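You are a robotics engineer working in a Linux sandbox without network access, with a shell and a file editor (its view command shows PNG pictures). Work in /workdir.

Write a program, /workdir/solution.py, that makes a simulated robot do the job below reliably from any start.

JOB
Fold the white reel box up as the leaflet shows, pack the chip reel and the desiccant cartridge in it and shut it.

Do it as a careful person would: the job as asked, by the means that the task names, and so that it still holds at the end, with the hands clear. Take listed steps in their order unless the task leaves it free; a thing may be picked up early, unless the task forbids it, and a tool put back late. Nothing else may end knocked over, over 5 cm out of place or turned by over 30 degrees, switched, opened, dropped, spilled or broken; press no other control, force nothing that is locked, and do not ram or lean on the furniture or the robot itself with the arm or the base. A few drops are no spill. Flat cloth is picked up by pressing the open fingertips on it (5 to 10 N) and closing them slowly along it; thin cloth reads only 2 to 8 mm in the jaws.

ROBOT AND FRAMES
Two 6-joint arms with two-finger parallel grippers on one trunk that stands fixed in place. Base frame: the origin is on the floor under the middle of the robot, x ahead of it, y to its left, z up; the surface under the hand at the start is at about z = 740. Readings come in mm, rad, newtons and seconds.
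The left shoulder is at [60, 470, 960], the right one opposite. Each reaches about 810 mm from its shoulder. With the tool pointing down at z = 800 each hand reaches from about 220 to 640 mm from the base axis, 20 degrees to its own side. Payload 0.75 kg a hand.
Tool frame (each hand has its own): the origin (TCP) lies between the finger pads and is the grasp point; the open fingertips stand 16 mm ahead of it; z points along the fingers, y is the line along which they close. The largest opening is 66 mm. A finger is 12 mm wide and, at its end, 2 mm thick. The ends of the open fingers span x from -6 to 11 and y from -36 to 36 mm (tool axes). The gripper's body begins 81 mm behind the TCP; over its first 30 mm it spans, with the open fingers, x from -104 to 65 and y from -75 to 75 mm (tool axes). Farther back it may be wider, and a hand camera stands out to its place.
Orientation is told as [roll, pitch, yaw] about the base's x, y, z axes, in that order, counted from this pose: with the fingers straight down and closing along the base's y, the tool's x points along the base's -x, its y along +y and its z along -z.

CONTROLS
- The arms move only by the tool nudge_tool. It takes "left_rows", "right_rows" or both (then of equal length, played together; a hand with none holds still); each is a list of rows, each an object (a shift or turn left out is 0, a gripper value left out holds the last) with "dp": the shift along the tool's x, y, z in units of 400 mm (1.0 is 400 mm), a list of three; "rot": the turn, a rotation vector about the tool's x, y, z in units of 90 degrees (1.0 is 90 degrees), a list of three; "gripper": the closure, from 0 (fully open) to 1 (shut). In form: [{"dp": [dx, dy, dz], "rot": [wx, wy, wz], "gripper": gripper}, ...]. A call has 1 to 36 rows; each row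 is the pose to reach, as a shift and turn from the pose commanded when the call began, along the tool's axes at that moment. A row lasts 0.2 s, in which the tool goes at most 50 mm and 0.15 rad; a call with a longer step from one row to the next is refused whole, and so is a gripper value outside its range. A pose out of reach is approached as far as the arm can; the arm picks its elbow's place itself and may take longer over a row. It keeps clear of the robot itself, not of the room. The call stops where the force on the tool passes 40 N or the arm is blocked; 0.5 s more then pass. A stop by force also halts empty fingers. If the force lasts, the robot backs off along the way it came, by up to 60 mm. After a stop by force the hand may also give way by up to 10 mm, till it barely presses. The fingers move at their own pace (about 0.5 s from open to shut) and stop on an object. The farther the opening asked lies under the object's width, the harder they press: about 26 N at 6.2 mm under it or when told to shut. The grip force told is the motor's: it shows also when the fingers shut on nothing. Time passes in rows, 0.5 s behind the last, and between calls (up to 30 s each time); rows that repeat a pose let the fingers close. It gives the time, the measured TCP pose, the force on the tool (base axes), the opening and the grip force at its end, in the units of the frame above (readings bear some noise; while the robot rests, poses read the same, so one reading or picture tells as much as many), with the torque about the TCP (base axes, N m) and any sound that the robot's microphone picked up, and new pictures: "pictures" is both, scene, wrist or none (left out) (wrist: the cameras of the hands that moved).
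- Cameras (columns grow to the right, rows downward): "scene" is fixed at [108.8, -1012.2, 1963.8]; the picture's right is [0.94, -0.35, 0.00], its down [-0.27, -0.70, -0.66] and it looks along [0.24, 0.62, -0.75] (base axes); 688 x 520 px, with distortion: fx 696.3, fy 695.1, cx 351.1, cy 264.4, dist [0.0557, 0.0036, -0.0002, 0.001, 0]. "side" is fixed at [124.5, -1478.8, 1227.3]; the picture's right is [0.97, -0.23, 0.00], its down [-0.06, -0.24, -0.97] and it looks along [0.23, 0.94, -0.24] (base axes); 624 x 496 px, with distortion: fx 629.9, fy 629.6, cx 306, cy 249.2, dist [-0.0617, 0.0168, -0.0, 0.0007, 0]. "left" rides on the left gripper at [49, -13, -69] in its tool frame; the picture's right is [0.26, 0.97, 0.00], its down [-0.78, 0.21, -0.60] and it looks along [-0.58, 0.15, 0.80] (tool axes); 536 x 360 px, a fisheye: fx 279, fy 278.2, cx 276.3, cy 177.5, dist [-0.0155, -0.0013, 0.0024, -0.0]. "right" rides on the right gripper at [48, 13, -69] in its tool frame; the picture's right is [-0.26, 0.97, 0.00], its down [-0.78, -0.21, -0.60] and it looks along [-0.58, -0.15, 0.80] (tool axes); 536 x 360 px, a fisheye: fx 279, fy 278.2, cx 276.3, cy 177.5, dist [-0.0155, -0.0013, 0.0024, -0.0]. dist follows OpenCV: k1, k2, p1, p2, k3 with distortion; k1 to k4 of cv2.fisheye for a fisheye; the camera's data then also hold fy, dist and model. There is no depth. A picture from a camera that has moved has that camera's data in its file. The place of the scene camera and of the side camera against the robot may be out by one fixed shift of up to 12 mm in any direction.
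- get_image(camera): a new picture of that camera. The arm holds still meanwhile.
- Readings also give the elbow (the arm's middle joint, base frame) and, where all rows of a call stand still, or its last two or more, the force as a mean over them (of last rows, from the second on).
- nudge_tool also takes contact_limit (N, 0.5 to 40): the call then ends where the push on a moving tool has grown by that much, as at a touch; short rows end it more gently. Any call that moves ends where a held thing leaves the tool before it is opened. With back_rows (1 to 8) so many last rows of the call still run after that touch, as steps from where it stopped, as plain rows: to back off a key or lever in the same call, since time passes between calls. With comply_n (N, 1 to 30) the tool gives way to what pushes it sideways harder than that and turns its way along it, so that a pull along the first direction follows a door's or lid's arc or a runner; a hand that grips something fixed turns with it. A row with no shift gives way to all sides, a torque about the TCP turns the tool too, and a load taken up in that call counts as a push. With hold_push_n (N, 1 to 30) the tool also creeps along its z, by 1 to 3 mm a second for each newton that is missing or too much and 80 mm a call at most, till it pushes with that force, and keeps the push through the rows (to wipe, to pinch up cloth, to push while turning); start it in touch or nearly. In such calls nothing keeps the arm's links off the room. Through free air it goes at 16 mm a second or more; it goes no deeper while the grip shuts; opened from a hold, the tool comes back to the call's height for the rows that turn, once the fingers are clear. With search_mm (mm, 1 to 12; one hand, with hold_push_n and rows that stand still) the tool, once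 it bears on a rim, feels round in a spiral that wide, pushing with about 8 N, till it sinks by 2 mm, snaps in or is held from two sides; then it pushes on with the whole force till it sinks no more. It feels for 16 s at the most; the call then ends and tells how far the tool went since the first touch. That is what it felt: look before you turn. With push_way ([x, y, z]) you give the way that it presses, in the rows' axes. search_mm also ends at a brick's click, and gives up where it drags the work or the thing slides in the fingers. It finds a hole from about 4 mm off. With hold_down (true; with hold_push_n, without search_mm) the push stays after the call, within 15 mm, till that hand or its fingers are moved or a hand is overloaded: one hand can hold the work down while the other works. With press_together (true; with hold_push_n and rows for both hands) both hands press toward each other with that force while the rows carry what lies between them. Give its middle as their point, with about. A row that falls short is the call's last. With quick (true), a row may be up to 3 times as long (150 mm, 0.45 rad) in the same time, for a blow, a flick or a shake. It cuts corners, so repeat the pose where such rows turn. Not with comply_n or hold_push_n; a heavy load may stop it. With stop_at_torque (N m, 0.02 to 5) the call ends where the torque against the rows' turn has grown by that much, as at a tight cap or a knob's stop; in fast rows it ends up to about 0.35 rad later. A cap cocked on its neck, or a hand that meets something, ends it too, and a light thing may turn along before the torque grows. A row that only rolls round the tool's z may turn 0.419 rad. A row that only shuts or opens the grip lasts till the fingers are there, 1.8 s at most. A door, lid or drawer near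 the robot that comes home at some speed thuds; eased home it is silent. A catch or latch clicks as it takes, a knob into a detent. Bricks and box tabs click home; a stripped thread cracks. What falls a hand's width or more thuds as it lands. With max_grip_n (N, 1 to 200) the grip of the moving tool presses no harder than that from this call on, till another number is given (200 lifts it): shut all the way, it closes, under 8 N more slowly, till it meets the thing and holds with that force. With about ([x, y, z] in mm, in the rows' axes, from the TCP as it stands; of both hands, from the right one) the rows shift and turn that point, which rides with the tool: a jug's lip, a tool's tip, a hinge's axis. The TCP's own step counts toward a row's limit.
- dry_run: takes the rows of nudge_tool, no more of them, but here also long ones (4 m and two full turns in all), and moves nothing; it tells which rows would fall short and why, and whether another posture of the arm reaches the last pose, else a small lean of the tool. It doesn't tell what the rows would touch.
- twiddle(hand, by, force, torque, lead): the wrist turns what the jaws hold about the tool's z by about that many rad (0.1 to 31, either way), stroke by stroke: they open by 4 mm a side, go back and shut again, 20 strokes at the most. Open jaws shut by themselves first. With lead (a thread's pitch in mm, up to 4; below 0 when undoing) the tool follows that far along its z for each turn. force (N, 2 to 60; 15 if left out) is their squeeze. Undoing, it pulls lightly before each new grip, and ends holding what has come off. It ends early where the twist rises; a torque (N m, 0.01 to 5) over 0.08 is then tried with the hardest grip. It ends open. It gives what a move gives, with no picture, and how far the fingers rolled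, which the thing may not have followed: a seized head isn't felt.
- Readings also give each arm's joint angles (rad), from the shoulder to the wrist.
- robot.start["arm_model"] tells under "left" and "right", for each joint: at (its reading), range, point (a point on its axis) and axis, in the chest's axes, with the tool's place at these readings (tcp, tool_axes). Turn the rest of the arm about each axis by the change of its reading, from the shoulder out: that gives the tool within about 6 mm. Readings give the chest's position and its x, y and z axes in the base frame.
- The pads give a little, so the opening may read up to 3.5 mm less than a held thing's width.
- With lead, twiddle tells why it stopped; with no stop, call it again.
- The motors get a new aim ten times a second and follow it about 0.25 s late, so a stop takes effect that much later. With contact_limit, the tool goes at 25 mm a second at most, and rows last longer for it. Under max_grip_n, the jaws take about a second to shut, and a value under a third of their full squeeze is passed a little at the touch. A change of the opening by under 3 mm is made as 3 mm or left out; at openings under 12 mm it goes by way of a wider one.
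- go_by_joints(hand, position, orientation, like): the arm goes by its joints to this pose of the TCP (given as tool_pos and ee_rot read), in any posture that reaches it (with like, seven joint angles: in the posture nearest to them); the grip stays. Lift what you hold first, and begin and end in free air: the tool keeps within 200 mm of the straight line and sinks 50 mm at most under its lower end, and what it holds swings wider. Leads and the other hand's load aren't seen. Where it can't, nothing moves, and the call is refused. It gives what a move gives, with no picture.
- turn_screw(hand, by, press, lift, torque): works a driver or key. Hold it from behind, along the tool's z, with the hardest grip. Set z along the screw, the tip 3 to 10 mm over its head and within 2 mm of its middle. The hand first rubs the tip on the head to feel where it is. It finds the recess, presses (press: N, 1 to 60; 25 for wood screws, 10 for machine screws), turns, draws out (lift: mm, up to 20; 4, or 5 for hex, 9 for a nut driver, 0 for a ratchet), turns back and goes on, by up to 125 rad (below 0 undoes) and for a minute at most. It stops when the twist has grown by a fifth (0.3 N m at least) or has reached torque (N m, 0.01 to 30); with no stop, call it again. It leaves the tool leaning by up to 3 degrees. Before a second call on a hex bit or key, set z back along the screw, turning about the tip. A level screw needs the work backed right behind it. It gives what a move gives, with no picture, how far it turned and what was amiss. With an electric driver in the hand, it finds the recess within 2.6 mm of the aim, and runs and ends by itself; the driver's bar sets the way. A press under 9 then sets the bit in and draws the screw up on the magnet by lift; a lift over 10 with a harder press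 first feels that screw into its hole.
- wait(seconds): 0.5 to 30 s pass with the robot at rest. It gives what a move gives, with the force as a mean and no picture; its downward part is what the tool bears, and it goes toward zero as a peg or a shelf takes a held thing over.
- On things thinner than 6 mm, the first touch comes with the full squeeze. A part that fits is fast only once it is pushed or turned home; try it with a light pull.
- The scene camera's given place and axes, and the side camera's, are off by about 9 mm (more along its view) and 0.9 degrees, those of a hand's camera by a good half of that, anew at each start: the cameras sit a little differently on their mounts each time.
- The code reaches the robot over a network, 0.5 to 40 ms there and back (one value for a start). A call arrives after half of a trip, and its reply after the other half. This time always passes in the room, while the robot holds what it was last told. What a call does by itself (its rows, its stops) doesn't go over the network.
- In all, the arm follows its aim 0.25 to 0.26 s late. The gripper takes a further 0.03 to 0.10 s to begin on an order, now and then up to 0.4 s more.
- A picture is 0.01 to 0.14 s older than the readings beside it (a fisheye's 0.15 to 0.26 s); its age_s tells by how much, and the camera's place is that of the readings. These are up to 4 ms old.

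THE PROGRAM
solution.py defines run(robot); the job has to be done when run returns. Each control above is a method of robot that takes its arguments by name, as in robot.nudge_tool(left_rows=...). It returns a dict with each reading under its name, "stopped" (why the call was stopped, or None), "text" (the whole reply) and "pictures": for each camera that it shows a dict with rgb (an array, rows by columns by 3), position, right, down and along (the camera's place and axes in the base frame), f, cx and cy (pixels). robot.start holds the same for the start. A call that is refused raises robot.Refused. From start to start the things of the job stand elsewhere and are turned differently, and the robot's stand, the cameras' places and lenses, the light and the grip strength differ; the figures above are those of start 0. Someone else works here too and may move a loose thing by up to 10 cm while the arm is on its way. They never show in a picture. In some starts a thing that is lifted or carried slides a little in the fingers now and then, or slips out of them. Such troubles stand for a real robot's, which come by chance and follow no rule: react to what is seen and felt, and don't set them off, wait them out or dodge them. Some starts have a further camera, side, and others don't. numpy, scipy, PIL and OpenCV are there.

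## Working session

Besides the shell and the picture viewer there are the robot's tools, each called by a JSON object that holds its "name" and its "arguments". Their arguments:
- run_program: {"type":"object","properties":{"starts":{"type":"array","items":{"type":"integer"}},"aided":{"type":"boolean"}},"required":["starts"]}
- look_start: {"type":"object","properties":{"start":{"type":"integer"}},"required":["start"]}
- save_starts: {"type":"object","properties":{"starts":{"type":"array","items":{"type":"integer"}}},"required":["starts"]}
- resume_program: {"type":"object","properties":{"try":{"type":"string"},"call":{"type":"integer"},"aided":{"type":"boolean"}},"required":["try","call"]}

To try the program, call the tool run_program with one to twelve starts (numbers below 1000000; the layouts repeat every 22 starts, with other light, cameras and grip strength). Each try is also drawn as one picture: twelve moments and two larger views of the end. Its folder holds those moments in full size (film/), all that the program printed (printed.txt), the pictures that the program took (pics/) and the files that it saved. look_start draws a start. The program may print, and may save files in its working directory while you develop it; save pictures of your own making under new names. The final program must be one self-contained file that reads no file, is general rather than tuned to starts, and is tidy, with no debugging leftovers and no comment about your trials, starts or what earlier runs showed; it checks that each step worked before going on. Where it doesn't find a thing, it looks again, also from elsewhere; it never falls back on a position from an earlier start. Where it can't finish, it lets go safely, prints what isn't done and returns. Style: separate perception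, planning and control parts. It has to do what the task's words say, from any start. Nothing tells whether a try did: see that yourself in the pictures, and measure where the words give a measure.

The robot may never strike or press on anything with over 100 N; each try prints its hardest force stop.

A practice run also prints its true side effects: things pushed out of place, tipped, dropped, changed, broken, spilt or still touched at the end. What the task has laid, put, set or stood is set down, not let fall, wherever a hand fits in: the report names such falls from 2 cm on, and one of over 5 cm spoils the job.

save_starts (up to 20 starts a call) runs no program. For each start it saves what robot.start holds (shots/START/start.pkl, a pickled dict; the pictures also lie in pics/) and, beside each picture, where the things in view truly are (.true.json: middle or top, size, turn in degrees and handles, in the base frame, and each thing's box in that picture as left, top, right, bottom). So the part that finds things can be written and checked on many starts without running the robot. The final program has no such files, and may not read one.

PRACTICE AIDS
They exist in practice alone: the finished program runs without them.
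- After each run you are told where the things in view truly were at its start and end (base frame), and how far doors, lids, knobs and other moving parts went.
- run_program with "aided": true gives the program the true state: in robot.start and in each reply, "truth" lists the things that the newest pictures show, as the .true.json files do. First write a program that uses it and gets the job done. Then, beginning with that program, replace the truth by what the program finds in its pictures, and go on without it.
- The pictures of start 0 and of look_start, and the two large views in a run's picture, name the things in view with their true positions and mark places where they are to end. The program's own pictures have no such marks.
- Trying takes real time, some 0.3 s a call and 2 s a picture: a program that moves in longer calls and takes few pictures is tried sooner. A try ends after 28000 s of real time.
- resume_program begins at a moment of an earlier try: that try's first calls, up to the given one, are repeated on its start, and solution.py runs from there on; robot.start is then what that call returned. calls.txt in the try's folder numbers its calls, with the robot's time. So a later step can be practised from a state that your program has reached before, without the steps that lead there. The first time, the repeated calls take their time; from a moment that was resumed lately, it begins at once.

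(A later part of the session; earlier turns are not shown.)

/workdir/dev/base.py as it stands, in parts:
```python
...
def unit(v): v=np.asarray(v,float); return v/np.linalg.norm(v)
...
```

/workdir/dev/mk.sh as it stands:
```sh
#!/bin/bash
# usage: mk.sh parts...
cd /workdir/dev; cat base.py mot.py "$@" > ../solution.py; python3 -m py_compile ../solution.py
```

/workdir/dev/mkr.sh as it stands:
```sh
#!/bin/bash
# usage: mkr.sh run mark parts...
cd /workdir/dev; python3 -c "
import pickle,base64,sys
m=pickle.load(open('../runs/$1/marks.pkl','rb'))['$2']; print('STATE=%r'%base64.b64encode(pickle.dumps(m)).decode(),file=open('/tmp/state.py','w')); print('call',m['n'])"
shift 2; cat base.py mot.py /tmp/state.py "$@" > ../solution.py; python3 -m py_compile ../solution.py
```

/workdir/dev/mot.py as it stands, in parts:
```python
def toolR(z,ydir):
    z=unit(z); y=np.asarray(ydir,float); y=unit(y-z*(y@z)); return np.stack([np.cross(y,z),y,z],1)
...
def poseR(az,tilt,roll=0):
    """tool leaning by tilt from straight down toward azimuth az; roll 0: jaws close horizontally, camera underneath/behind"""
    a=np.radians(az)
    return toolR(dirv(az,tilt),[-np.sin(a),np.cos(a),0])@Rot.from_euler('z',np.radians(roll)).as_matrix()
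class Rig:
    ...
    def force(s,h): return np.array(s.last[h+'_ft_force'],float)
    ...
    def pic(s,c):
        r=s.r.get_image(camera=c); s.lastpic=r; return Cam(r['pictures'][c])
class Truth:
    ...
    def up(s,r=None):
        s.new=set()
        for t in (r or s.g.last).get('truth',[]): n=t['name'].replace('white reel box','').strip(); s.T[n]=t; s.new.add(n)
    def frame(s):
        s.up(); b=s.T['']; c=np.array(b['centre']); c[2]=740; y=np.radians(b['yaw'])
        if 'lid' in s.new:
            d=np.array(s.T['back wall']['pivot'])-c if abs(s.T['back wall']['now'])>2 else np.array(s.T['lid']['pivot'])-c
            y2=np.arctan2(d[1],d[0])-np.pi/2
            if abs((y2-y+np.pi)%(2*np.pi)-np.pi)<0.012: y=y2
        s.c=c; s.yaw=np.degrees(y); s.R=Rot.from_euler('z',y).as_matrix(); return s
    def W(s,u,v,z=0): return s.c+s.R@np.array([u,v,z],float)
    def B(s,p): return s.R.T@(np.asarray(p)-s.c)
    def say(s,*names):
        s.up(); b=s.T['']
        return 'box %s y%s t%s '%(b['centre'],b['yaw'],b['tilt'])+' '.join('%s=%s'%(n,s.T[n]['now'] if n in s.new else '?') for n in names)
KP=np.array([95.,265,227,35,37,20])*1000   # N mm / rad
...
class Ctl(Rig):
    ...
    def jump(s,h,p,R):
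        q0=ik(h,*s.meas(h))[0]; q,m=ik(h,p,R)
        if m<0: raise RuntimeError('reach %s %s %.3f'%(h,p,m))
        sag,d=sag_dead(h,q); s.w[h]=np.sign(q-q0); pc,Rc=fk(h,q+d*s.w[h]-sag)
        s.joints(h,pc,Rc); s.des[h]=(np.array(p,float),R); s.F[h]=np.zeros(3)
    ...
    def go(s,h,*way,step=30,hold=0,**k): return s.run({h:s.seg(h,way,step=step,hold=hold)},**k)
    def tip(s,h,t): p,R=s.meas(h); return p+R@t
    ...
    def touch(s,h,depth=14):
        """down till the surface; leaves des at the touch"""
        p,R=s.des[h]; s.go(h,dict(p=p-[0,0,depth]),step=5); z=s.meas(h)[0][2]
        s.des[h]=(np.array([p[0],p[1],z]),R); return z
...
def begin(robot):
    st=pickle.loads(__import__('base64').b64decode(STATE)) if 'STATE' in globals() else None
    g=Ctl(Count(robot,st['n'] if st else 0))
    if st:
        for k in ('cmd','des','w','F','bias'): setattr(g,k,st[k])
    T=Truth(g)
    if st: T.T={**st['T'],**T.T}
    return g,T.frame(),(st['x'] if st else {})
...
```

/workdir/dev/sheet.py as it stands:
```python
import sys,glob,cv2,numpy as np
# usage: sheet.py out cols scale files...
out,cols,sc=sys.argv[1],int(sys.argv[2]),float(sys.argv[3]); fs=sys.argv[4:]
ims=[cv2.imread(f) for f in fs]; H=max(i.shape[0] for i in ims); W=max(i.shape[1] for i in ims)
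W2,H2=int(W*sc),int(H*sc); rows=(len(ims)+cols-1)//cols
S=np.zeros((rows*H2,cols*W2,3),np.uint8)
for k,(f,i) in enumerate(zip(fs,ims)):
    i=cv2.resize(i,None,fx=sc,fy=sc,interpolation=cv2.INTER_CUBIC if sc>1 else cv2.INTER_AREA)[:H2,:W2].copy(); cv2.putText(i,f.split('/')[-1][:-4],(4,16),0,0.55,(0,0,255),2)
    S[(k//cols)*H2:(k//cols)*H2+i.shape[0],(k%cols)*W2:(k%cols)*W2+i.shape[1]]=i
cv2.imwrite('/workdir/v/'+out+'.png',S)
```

{"name": "resume_program", "arguments": {"try": "009_start4", "call": 39, "aided": true}}

```text
start 4: the program ran to its end; ended at 108 s after 17 calls; force stops 0; side effects: ship box is still touched; picture: runs/014_start4/film.png
truly, at the start (base frame, mm): white reel box middle [366.0, -94.0, 741.0], turned -5.0 degrees; chip reel middle [580.0, -347.0, 835.0], turned 1.0 degrees; white reel box inside top [367.0, -92.0, 743.0], turned -5.0 degrees; desiccant cartridge middle [557.0, 426.0, 748.0], turned -124.0 degrees; white reel box lid middle [390.0, 174.0, 741.0], turned to 0.0 degrees (shut 90.0, open 0.0); white reel box back wall middle [378.0, 43.0, 741.0], turned to -0.0 degrees (shut 90.0, open 0.0); white reel box right lid wing middle [512.0, 167.0, 741.0], turned to 0.0 degrees (shut 90.0, open 0.0); white reel box left lid wing middle [268.0, 188.0, 741.0], turned to 0.0 degrees (shut 90.0, open 0.0); white reel box lid flap middle [401.0, 301.0, 741.0], turned to 0.0 degrees (shut 90.0, open 0.0); white reel box right back ear middle [510.0, 31.0, 741.0], turned to 0.0 degrees (shut 90.0, open 0.0); white reel box left back ear middle [247.0, 54.0, 741.0], turned to 0.0 degrees (shut 90.0, open 0.0); white reel box right side middle [498.0, -105.0, 741.0], turned to 0.0 degrees (shut 90.0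, open 0.0); white reel box left side middle [235.0, -83.0, 741.0], turned to 0.0 degrees (shut 90.0, open 0.0); box leaflet middle [707.0, 17.0, 873.0], turned -90.0 degrees; white reel box front wall middle [355.0, -231.0, 741.0], turned to -0.0 degrees (shut 90.0, open 0.0)
truly, at the end (base frame, mm): white reel box middle [358.0, -93.0, 741.0], turned -8.0 degrees; chip reel middle [580.0, -347.0, 835.0], turned 1.0 degrees; white reel box inside top [358.0, -91.0, 743.0], turned -8.0 degrees; desiccant cartridge middle [557.0, 426.0, 748.0], turned -124.0 degrees; white reel box right side middle [461.0, -107.0, 767.0], turned to 95.4 degrees (shut 90.0, open 0.0); white reel box right front ear middle [463.0, -238.0, 769.0], turned to -42.3 degrees (shut 90.0, open 0.0); white reel box back wall middle [376.0, 43.0, 741.0], turned to 0.0 degrees (shut 90.0, open 0.0); white reel box left side middle [227.0, -76.0, 742.0], turned to 0.0 degrees (shut 90.0, open 0.0); white reel box front wall middle [340.0, -229.0, 741.0], turned to -0.0 degrees (shut 90.0, open 0.0); white reel box left back ear middle [245.0, 60.0, 742.0], turned to 0.1 degrees (shut 90.0, open 0.0); white reel box wall top middle [336.0, -258.0, 741.0], turned to 0.0 degrees (shut 90.0, open 0.0); white reel box right back ear middle [497.0, 19.0, 769.0], turned to -42.3 degrees (shut 90.0, open 0.0); white reel box inner wall middle [332.0, -286.0, 742.0], turned to 0.0 degrees (shut 90.0, open 0.0); white reel box left front ear middle [209.0, -212.0, 742.0], turned to 0.0 degrees (shut 90.0, open 0.0); reel holder middle [579.0, -347.0, 761.0], turned -89.0 degrees; white reel box lid middle [393.0, 174.0, 741.0], turned to -0.0 degrees (shut 90.0, open 0.0)
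truly, parts that move: white reel box lid turns from 90 (shut) to 0 (open) degrees: 0 at the start, 0 to 0 on the way, -0 at the end; white reel box back wall turns from 90 (shut) to 0 (open) degrees: -0 at the start, -0 to -0 on the way, 0 at the end; white reel box right lid wing turns from 90 (shut) to 0 (open) degrees: 0 at the start, 0 to 0 on the way, 0 at the end; white reel box left lid wing turns from 90 (shut) to 0 (open) degrees: 0 at the start, 0 to 0 on the way, 0 at the end; white reel box lid flap turns from 90 (shut) to 0 (open) degrees: 0 at the start, 0 to 0 on the way, 0 at the end; white reel box right back ear turns from 90 (shut) to 0 (open) degrees: 0 at the start, -77.2 to 0 on the way, -42.3 at the end; white reel box left back ear turns from 90 (shut) to 0 (open) degrees: 0 at the start, 0 to 0.1 on the way, 0.1 at the end; white reel box right side turns from 90 (shut) to 0 (open) degrees: 0 at the start, 0 to 160.8 on the way, 95.4 at the end
s [135.1 -51.2  27.7] [-0.1 -1.1 -2.4] [-9.4 -8.   1.9] box [358.0, -93.0, 741.0] y-8.0 t0 right side=68.2
150 0 [ 5.5 -2.6  4.1] box [358.0, -93.0, 741.0] y-8.0 t0 right side=136.2 =71.2
165 0 [10.5 -1.2  9.3] box [358.0, -93.0, 741.0] y-8.0 t0 right side=139.0 =74.7
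178 0 [12.  -1.  14.6] box [358.0, -93.0, 741.0] y-8.0 t0 right side=142.9 =78.7
178 10 [11.  -0.3 14.1] box [358.0, -93.0, 741.0] y-8.0 t0 right side=144.7 =94.8
178 0 [ 3.  -0.6  8.4] box [358.0, -93.0, 741.0] y-8.0 t0 right side=160.8 =95.2
178 0 [2.2 0.1 9.2] box [358.0, -93.0, 741.0] y-8.0 t0 right side=160.6 =95.4
box [358.0, -93.0, 741.0] y-8.0 t0 right side=95.4
MARK a 56
```

```bash
cd /workdir/dev; cat > e10.py <<'E'
def run2(robot):
    g,T,X=begin(robot)
    RL=poseR(-68,38); tL=np.array([2.5,0,16.])
    g.jump('left',T.W(-30,-75,100)-RL@tL,RL)
    g.go('left',dict(p=T.W(-30,-75,12)-RL@tL))
    z=g.touch('left'); g.go('left',dict(F=(0,0,-16))); print(z,g.force('left'))
    V=-85
    def at(u,z,F=(0,0,0),**k): return dict(p=T.W(u,V,z)-RR@tR,R=RR,F=T.R@np.array(F,float),**k)
    first=True
    for kind,lean,N in [('pad',0.0,6),('pad',0.0,6),('pad',0.15,6),('pad',0.15,6),('pad',0.3,6),('pad',0.3,6),('pad',0.3,10),('out',-0.3,6),('out',-0.3,6),('out',0,6),('out',0,6),('out',0.3,6),('out',0.3,6),('side',0,6),('side',0,6),('side',0.3,6),('side',0.3,6)]:
        T.frame()
        z=unit(T.R@np.array([-lean,0.0,-1]))
        RR=toolR(z,T.R@np.array([-1,0,0]) if kind!='side' else T.R@np.array([0,1,0]))
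        tR=np.array({'pad':[2.5,-33,16.],'out':[2.5,2,16.],'side':[8.5,0,16.]}[kind]); gg=0 if kind=='pad' else 1
        if first: g.jump('right',[400,-230,1000],RR); g.jump('right',T.W(166,V,100)-RR@tR,RR); first=False; g.pic('right')
        g.go('right',at(166,25,g=gg),at(166,7))
        g.touch('right',9); z0=T.B(g.tip('right',tR))[2]
        g.go('right',at(166,z0,(0,0,-2)),at(158,z0,(-3,0,-3)),at(158,z0,(-N,0,-3),hold=1),step=4); e=T.B(g.tip('right',tR)); T.up(); a0=T.T['right side']['now']
        g.go('right',at(158,z0+3,(-N,0,0)),at(157.5,z0+8,(-N,0,1)),at(156.5,z0+13,(-N,0,1.5)))
        T.up(); print(kind,lean,N,'z0 %.1f'%z0,e,a0,'->',T.B(g.tip('right',tR)),T.say('right side'))
        g.go('right',at(170,z0+16),step=12)
E
./mk.sh e10.py
```

```text
(no output)
```

{"name": "run_program", "arguments": {"starts": [4], "aided": true}}

```text
start 4: the program ran to its end; ended at 109 s after 92 calls; force stops 0; side effects: ship box is still touched; picture: runs/015_start4/film.png
truly, at the start (base frame, mm): white reel box middle [366.0, -94.0, 741.0], turned -5.0 degrees; chip reel middle [580.0, -347.0, 835.0], turned 1.0 degrees; white reel box inside top [367.0, -92.0, 743.0], turned -5.0 degrees; desiccant cartridge middle [557.0, 426.0, 748.0], turned -124.0 degrees; white reel box lid middle [390.0, 174.0, 741.0], turned to 0.0 degrees (shut 90.0, open 0.0); white reel box back wall middle [378.0, 43.0, 741.0], turned to -0.0 degrees (shut 90.0, open 0.0); white reel box right lid wing middle [512.0, 167.0, 741.0], turned to 0.0 degrees (shut 90.0, open 0.0); white reel box left lid wing middle [268.0, 188.0, 741.0], turned to 0.0 degrees (shut 90.0, open 0.0); white reel box lid flap middle [401.0, 301.0, 741.0], turned to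 0.0 degrees (shut 90.0, open 0.0); white reel box right back ear middle [510.0, 31.0, 741.0], turned to 0.0 degrees (shut 90.0, open 0.0); white reel box left back ear middle [247.0, 54.0, 741.0], turned to 0.0 degrees (shut 90.0, open 0.0); white reel box right side middle [498.0, -105.0, 741.0], turned to 0.0 degrees (shut 90.0, open 0.0); white reel box left side middle [235.0, -83.0, 741.0], turned to 0.0 degrees (shut 90.0, open 0.0); box leaflet middle [707.0, 17.0, 873.0], turned -90.0 degrees; white reel box front wall middle [355.0, -231.0, 741.0], turned to -0.0 degrees (shut 90.0, open 0.0)
truly, at the end (base frame, mm): white reel box middle [364.0, -94.0, 741.0], turned -6.0 degrees; chip reel middle [580.0, -347.0, 835.0], turned 1.0 degrees; white reel box inside top [364.0, -92.0, 743.0], turned -6.0 degrees; desiccant cartridge middle [557.0, 426.0, 748.0], turned -124.0 degrees; white reel box right front ear middle [481.0, -244.0, 742.0], turned to 0.0 degrees (shut 90.0, open 0.0); white reel box front wall middle [350.0, -231.0, 742.0], turned to 0.0 degrees (shut 90.0, open 0.0); white reel box wall top middle [347.0, -259.0, 742.0], turned to -0.0 degrees (shut 90.0, open 0.0); white reel box right side middle [495.0, -108.0, 741.0], turned to -0.0 degrees (shut 90.0, open 0.0); white reel box left side middle [232.0, -81.0, 742.0], turned to 0.0 degrees (shut 90.0, open 0.0); white reel box left front ear middle [218.0, -217.0, 742.0], turned to 0.0 degrees (shut 90.0, open 0.0); white reel box inner wall middle [344.0, -288.0, 742.0], turned to -0.0 degrees (shut 90.0, open 0.0); reel holder middle [579.0, -347.0, 761.0], turned -89.0 degrees; white reel box back wall middle [378.0, 42.0, 741.0], turned to 0.0 degrees (shut 90.0, open 0.0);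 white reel box left back ear middle [246.0, 55.0, 742.0], turned to 0.0 degrees (shut 90.0, open 0.0); white reel box right back ear middle [509.0, 28.0, 742.0], turned to 0.0 degrees (shut 90.0, open 0.0); box leaflet middle [716.0, 19.0, 873.0], turned -88.0 degrees
truly, parts that move: white reel box lid turns from 90 (shut) to 0 (open) degrees: 0 at the start, 0 to 0 on the way, -0 at the end; white reel box back wall turns from 90 (shut) to 0 (open) degrees: -0 at the start, -0 to -0 on the way, 0 at the end; white reel box right lid wing turns from 90 (shut) to 0 (open) degrees: 0 at the start, 0 to 0 on the way, 0 at the end; white reel box left lid wing turns from 90 (shut) to 0 (open) degrees: 0 at the start, 0 to 0 on the way, 0 at the end; white reel box lid flap turns from 90 (shut) to 0 (open) degrees: 0 at the start, 0 to 0 on the way, 0 at the end; white reel box right back ear turns from 90 (shut) to 0 (open) degrees: 0 at the start, 0 to 0 on the way, 0 at the end; white reel box left back ear turns from 90 (shut) to 0 (open) degrees: 0 at the start, 0 to 0 on the way, 0 at the end; white reel box right side turns from 90 (shut) to 0 (open) degrees: 0 at the start, 0 to 14.7 on the way, -0 at the end
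757.6 [ 3.9 -8.6 17.8]
pad 0.0 6 z0 0.6 [156.9 -87.8   0.4] -0.0 -> [139.3 -77.6   9.2] box [365.0, -94.0, 741.0] y-5.0 t0 right side=0.2
pad 0.0 6 z0 0.3 [156.7 -86.8   0.2] 0.2 -> [155.  -87.6  10.4] box [365.0, -94.0, 741.0] y-6.0 t0 right side=12.2
pad 0.15 6 z0 -0.7 [157.6 -88.6  -0.6] 0.1 -> [152.  -88.3  12.6] box [364.0, -94.0, 741.0] y-6.0 t0 right side=0.1
pad 0.15 6 z0 -1.0 [158.5 -87.2  -0.5] 0.1 -> [156.8 -87.1  12.4] box [364.0, -94.0, 741.0] y-6.0 t0 right side=14.7
pad 0.3 6 z0 -1.4 [158.2 -88.4  -1.1] 0.1 -> [150.3 -87.4  12.2] box [364.0, -94.0, 741.0] y-6.0 t0 right side=0.1
pad 0.3 6 z0 -1.6 [158.1 -87.2  -1.3] 0.1 -> [139.2 -76.3  11.3] box [364.0, -94.0, 741.0] y-6.0 t0 right side=0.0
pad 0.3 10 z0 -1.5 [158.  -87.6   0.6] 2.0 -> [126.7 -70.8   8.8] box [364.0, -94.0, 741.0] y-6.0 t0 right side=0.0
out -0.3 6 z0 0.2 [157.5 -85.9   0.4] 0.0 -> [142.9 -78.8   9.8] box [364.0, -94.0, 741.0] y-6.0 t0 right side=-0.0
out -0.3 6 z0 0.2 [157.8 -86.8   0.4] -0.0 -> [143.2 -78.9   7.9] box [364.0, -94.0, 741.0] y-6.0 t0 right side=1.0
out 0 6 z0 -0.9 [157.6 -88.9  -0.7] 1.2 -> [155.8 -89.2  11.1] box [364.0, -94.0, 741.0] y-6.0 t0 right side=14.0
out 0 6 z0 -1.2 [157.2 -87.1  -0.6] 0.4 -> [139.8 -77.6   8.2] box [364.0, -94.0, 741.0] y-6.0 t0 right side=0.5
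out 0.3 6 z0 -1.8 [156.8 -88.   -1.7] 0.8 -> [139.3 -76.4  10.8] box [364.0, -94.0, 741.0] y-6.0 t0 right side=0.7
out 0.3 6 z0 -2.2 [156.6 -87.1  -2.2] 0.7 -> [139.9 -76.1  10.7] box [364.0, -94.0, 741.0] y-6.0 t0 right side=0.5
side 0 6 z0 -1.1 [158.1 -88.8  -0.8] 0.5 -> [138.8 -77.7   8.7] box [364.0, -94.0, 741.0] y-6.0 t0 right side=1.2
side 0 6 z0 -1.3 [158.1 -87.3  -1.1] 1.2 -> [139.8 -77.5   8. ] box [364.0, -94.0, 741.0] y-6.0 t0 right side=0.9
side 0.3 6 z0 0.0 [154.6 -87.6   0.3] -0.0 -> [139.9 -77.2  11.7] box [364.0, -94.0, 741.0] y-6.0 t0 right side=-0.0
side 0.3 6 z0 0.8 [152.8 -85.9   1. ] -0.0 -> [141.1 -77.4  12.9] box [364.0, -94.0, 741.0] y-6.0 t0 right side=-0.0
```

```bash
cd /workdir
cd dev; cat > e11.py <<'E'
def run2(robot):
    g,T,X=begin(robot)
    RL=poseR(-50,28); tL=np.array([2.5,0,16.])
    g.jump('left',T.W(100,0,100)-RL@tL,RL)
    g.go('left',dict(p=T.W(100,0,12)-RL@tL))
    z=g.touch('left',12); g.go('left',dict(F=(0,0,-14))); print(z,g.force('left'))
    U=132
    def at(v,z,F=(0,0,0),**k): return dict(p=T.W(U,v,z)-RR@tR,R=RR,F=T.R@np.array(F,float),**k)
    first=True
    for kind,lean,N in [('pad',0.0,4),('pad',0.0,4),('pad',0.2,4),('pad',0.2,4),('pad',0.2,2),('pad',0.2,7),('pad',0.5,4),('pad',0.5,4),('pad',0.9,4),('pad',0.9,4),('out',0.25,4),('out',0.25,4),('side',0.3,4),('side',0.3,4)]:
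        T.frame()
        z=unit(T.R@np.array([0.15,lean,-1]))
        RR=toolR(z,T.R@np.array([0,1,0]) if kind!='side' else T.R@np.array([-1,0,0]))
        tR=np.array({'pad':[2.5,-33,16.],'out':[2.5,2,16.],'side':[-3.5,0,16.]}[kind]); gg=0 if kind=='pad' else 1
        if first: g.jump('right',[400,-200,1000],RR); g.jump('right',T.W(U,-178,100)-RR@tR,RR); first=False; g.pic('right')
        g.go('right',at(-178,25,g=gg),at(-178,7))
        g.touch('right',9); z0=T.B(g.tip('right',tR))[2]
        g.go('right',at(-178,z0,(0,0,-1)),at(-169,z0,(0,2,-1)),at(-169,z0,(0,N,-2),hold=1),step=4); e=T.B(g.tip('right',tR)); T.up(); a0=T.T['right front ear']['now']
        g.go('right',at(-169,z0+3,(0,N,0)),at(-168.5,z0+9,(0,N,0)),at(-167.5,z0+15,(0,N,0)))
        T.up(); print(kind,lean,N,'z0 %.1f'%z0,e,a0,'->',T.B(g.tip('right',tR)),T.say('right front ear'))
        g.go('right',at(-182,z0+18),step=12)
E
./mk.sh e11.py
```

```text
(no output)
```

{"name": "run_program", "arguments": {"starts": [21], "aided": true}}

```text
start 21: the program ran to its end; ended at 94 s after 77 calls; force stops 0; side effects: ship box is still touched; picture: runs/016_start21/film.png
truly, at the start (base frame, mm): white reel box middle [413.0, 59.0, 741.0], turned -3.0 degrees; chip reel middle [475.0, -314.0, 835.0], turned 34.0 degrees; white reel box inside top [413.0, 61.0, 743.0], turned -3.0 degrees; desiccant cartridge middle [449.0, 547.0, 748.0], turned 65.0 degrees; white reel box lid middle [427.0, 328.0, 741.0], turned to 0.0 degrees (shut 90.0, open 0.0); white reel box back wall middle [420.0, 196.0, 741.0], turned to -0.0 degrees (shut 90.0, open 0.0); white reel box left lid wing middle [305.0, 338.0, 741.0], turned to 0.0 degrees (shut 90.0, open 0.0); white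 reel box right lid wing middle [550.0, 325.0, 741.0], turned to 0.0 degrees (shut 90.0, open 0.0); white reel box left back ear middle [288.0, 203.0, 741.0], turned to 0.0 degrees (shut 90.0, open 0.0); white reel box right back ear middle [552.0, 189.0, 741.0], turned to 0.0 degrees (shut 90.0, open 0.0); white reel box lid flap middle [434.0, 456.0, 741.0], turned to 0.0 degrees (shut 90.0, open 0.0); white reel box left side middle [281.0, 66.0, 741.0], turned to 0.0 degrees (shut 90.0, open 0.0); white reel box right side middle [545.0, 52.0, 741.0], turned to 0.0 degrees (shut 90.0, open 0.0); box leaflet middle [778.0, 120.0, 873.0], turned -81.0 degrees; white reel box front wall middle [405.0, -78.0, 741.0], turned to -0.0 degrees (shut 90.0, open 0.0)
truly, at the end (base frame, mm): white reel box middle [412.0, 60.0, 741.0], turned -3.0 degrees; chip reel middle [475.0, -314.0, 835.0], turned 34.0 degrees; white reel box inside top [412.0, 62.0, 743.0], turned -3.0 degrees; desiccant cartridge middle [449.0, 547.0, 748.0], turned 65.0 degrees; white reel box right side middle [544.0, 53.0, 741.0], turned to 0.0 degrees (shut 90.0, open 0.0); white reel box right front ear middle [537.0, -84.0, 742.0], turned to 0.8 degrees (shut 90.0, open 0.0); white reel box inner wall middle [402.0, -134.0, 742.0], turned to -0.0 degrees (shut 90.0, open 0.0); white reel box wall top middle [404.0, -106.0, 742.0], turned to -0.0 degrees (shut 90.0, open 0.0); white reel box right back ear middle [551.0, 190.0, 742.0], turned to 0.0 degrees (shut 90.0, open 0.0); white reel box front wall middle [405.0, -77.0, 742.0], turned to 0.0 degrees (shut 90.0, open 0.0); white reel box back wall middle [419.0, 197.0, 741.0], turned to 0.0 degrees (shut 90.0, open 0.0); reel holder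 middle [473.0, -315.0, 761.0], turned -56.0 degrees; white reel box left side middle [280.0, 67.0, 742.0], turned to 0.0 degrees (shut 90.0, open 0.0); white reel box left front ear middle [273.0, -70.0, 742.0], turned to 0.0 degrees (shut 90.0, open 0.0); white reel box left back ear middle [288.0, 204.0, 742.0], turned to 0.0 degrees (shut 90.0, open 0.0); white reel box right lid wing middle [549.0, 326.0, 742.0], turned to 0.0 degrees (shut 90.0, open 0.0)
truly, parts that move: white reel box lid turns from 90 (shut) to 0 (open) degrees: 0 at the start, 0 to 0 on the way, 0 at the end; white reel box back wall turns from 90 (shut) to 0 (open) degrees: -0 at the start, -0 to -0 on the way, 0 at the end; white reel box left lid wing turns from 90 (shut) to 0 (open) degrees: 0 at the start, 0 to 0 on the way, 0 at the end; white reel box right lid wing turns from 90 (shut) to 0 (open) degrees: 0 at the start, 0 to 0 on the way, 0 at the end; white reel box left back ear turns from 90 (shut) to 0 (open) degrees: 0 at the start, 0 to 0 on the way, 0 at the end; white reel box right back ear turns from 90 (shut) to 0 (open) degrees: 0 at the start, 0 to 0 on the way, 0 at the end; white reel box lid flap turns from 90 (shut) to 0 (open) degrees: 0 at the start, 0 to 0 on the way, 0 at the end; white reel box left side turns from 90 (shut) to 0 (open) degrees: 0 at the start, 0 to 0 on the way, 0 at the end
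762.8 [ 2.2 -3.4 14.7]
pad 0.0 4 z0 2.7 [ 133.2 -167.9    2. ] -0.0 -> [ 124.2 -150.9   20. ] box [413.0, 59.0, 741.0] y-3.0 t0 right front ear=1.0
pad 0.0 4 z0 3.0 [ 132.4 -168.     2.5] -0.0 -> [ 132.6 -166.3   14.2] box [413.0, 59.0, 741.0] y-3.0 t0 right front ear=11.6
pad 0.2 4 z0 0.9 [ 135.2 -173.     1. ] 0.1 -> [ 132.9 -166.2   14.4] box [413.0, 60.0, 741.0] y-3.0 t0 right front ear=12.7
pad 0.2 4 z0 0.8 [ 133.  -170.     0.8] 0.1 -> [ 132.2 -167.5   11.5] box [413.0, 60.0, 741.0] y-3.0 t0 right front ear=10.5
pad 0.2 2 z0 0.9 [ 133.2 -173.5    0.8] 0.1 -> [ 128.6 -159.5   14.6] box [413.0, 60.0, 741.0] y-3.0 t0 right front ear=1.1
pad 0.2 7 z0 0.7 [ 134.  -169.9    0.7] 1.1 -> [ 134.  -166.8   13.7] box [413.0, 60.0, 741.0] y-3.0 t0 right front ear=13.6
pad 0.5 4 z0 0.3 [ 133.8 -173.1    0.4] 0.8 -> [ 131.8 -166.1   12.5] box [413.0, 60.0, 741.0] y-3.0 t0 right front ear=12.3
pad 0.5 4 z0 0.3 [ 135.7 -174.6    0.5] 1.6 -> [ 130.8 -166.4   13. ] box [412.0, 60.0, 741.0] y-3.0 t0 right front ear=13.7
pad 0.9 4 z0 0.4 [ 135.9 -174.1    0.3] 1.3 -> [ 123.6 -156.4   16.4] box [412.0, 60.0, 741.0] y-3.0 t0 right front ear=2.4
pad 0.9 4 z0 0.1 [ 133.8 -172.3    0.3] 2.4 -> [ 124.1 -158.1   14.6] box [412.0, 60.0, 741.0] y-3.0 t0 right front ear=1.9
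out 0.25 4 z0 0.2 [ 133.4 -172.6    0.4] 1.9 -> [ 130.6 -165.5   12.3] box [412.0, 60.0, 741.0] y-3.0 t0 right front ear=13.3
out 0.25 4 z0 0.5 [ 134.4 -171.8    0.5] 1.2 -> [ 131.7 -165.4   13.3] box [412.0, 60.0, 741.0] y-3.0 t0 right front ear=13.2
side 0.3 4 z0 2.2 [ 135.  -173.8    2.1] 1.4 -> [ 126.8 -155.3   17.3] box [412.0, 60.0, 741.0] y-3.0 t0 right front ear=0.7
side 0.3 4 z0 2.6 [ 133.8 -170.8    2.5] 0.7 -> [ 125.9 -156.    19. ] box [412.0, 60.0, 741.0] y-3.0 t0 right front ear=0.8
```

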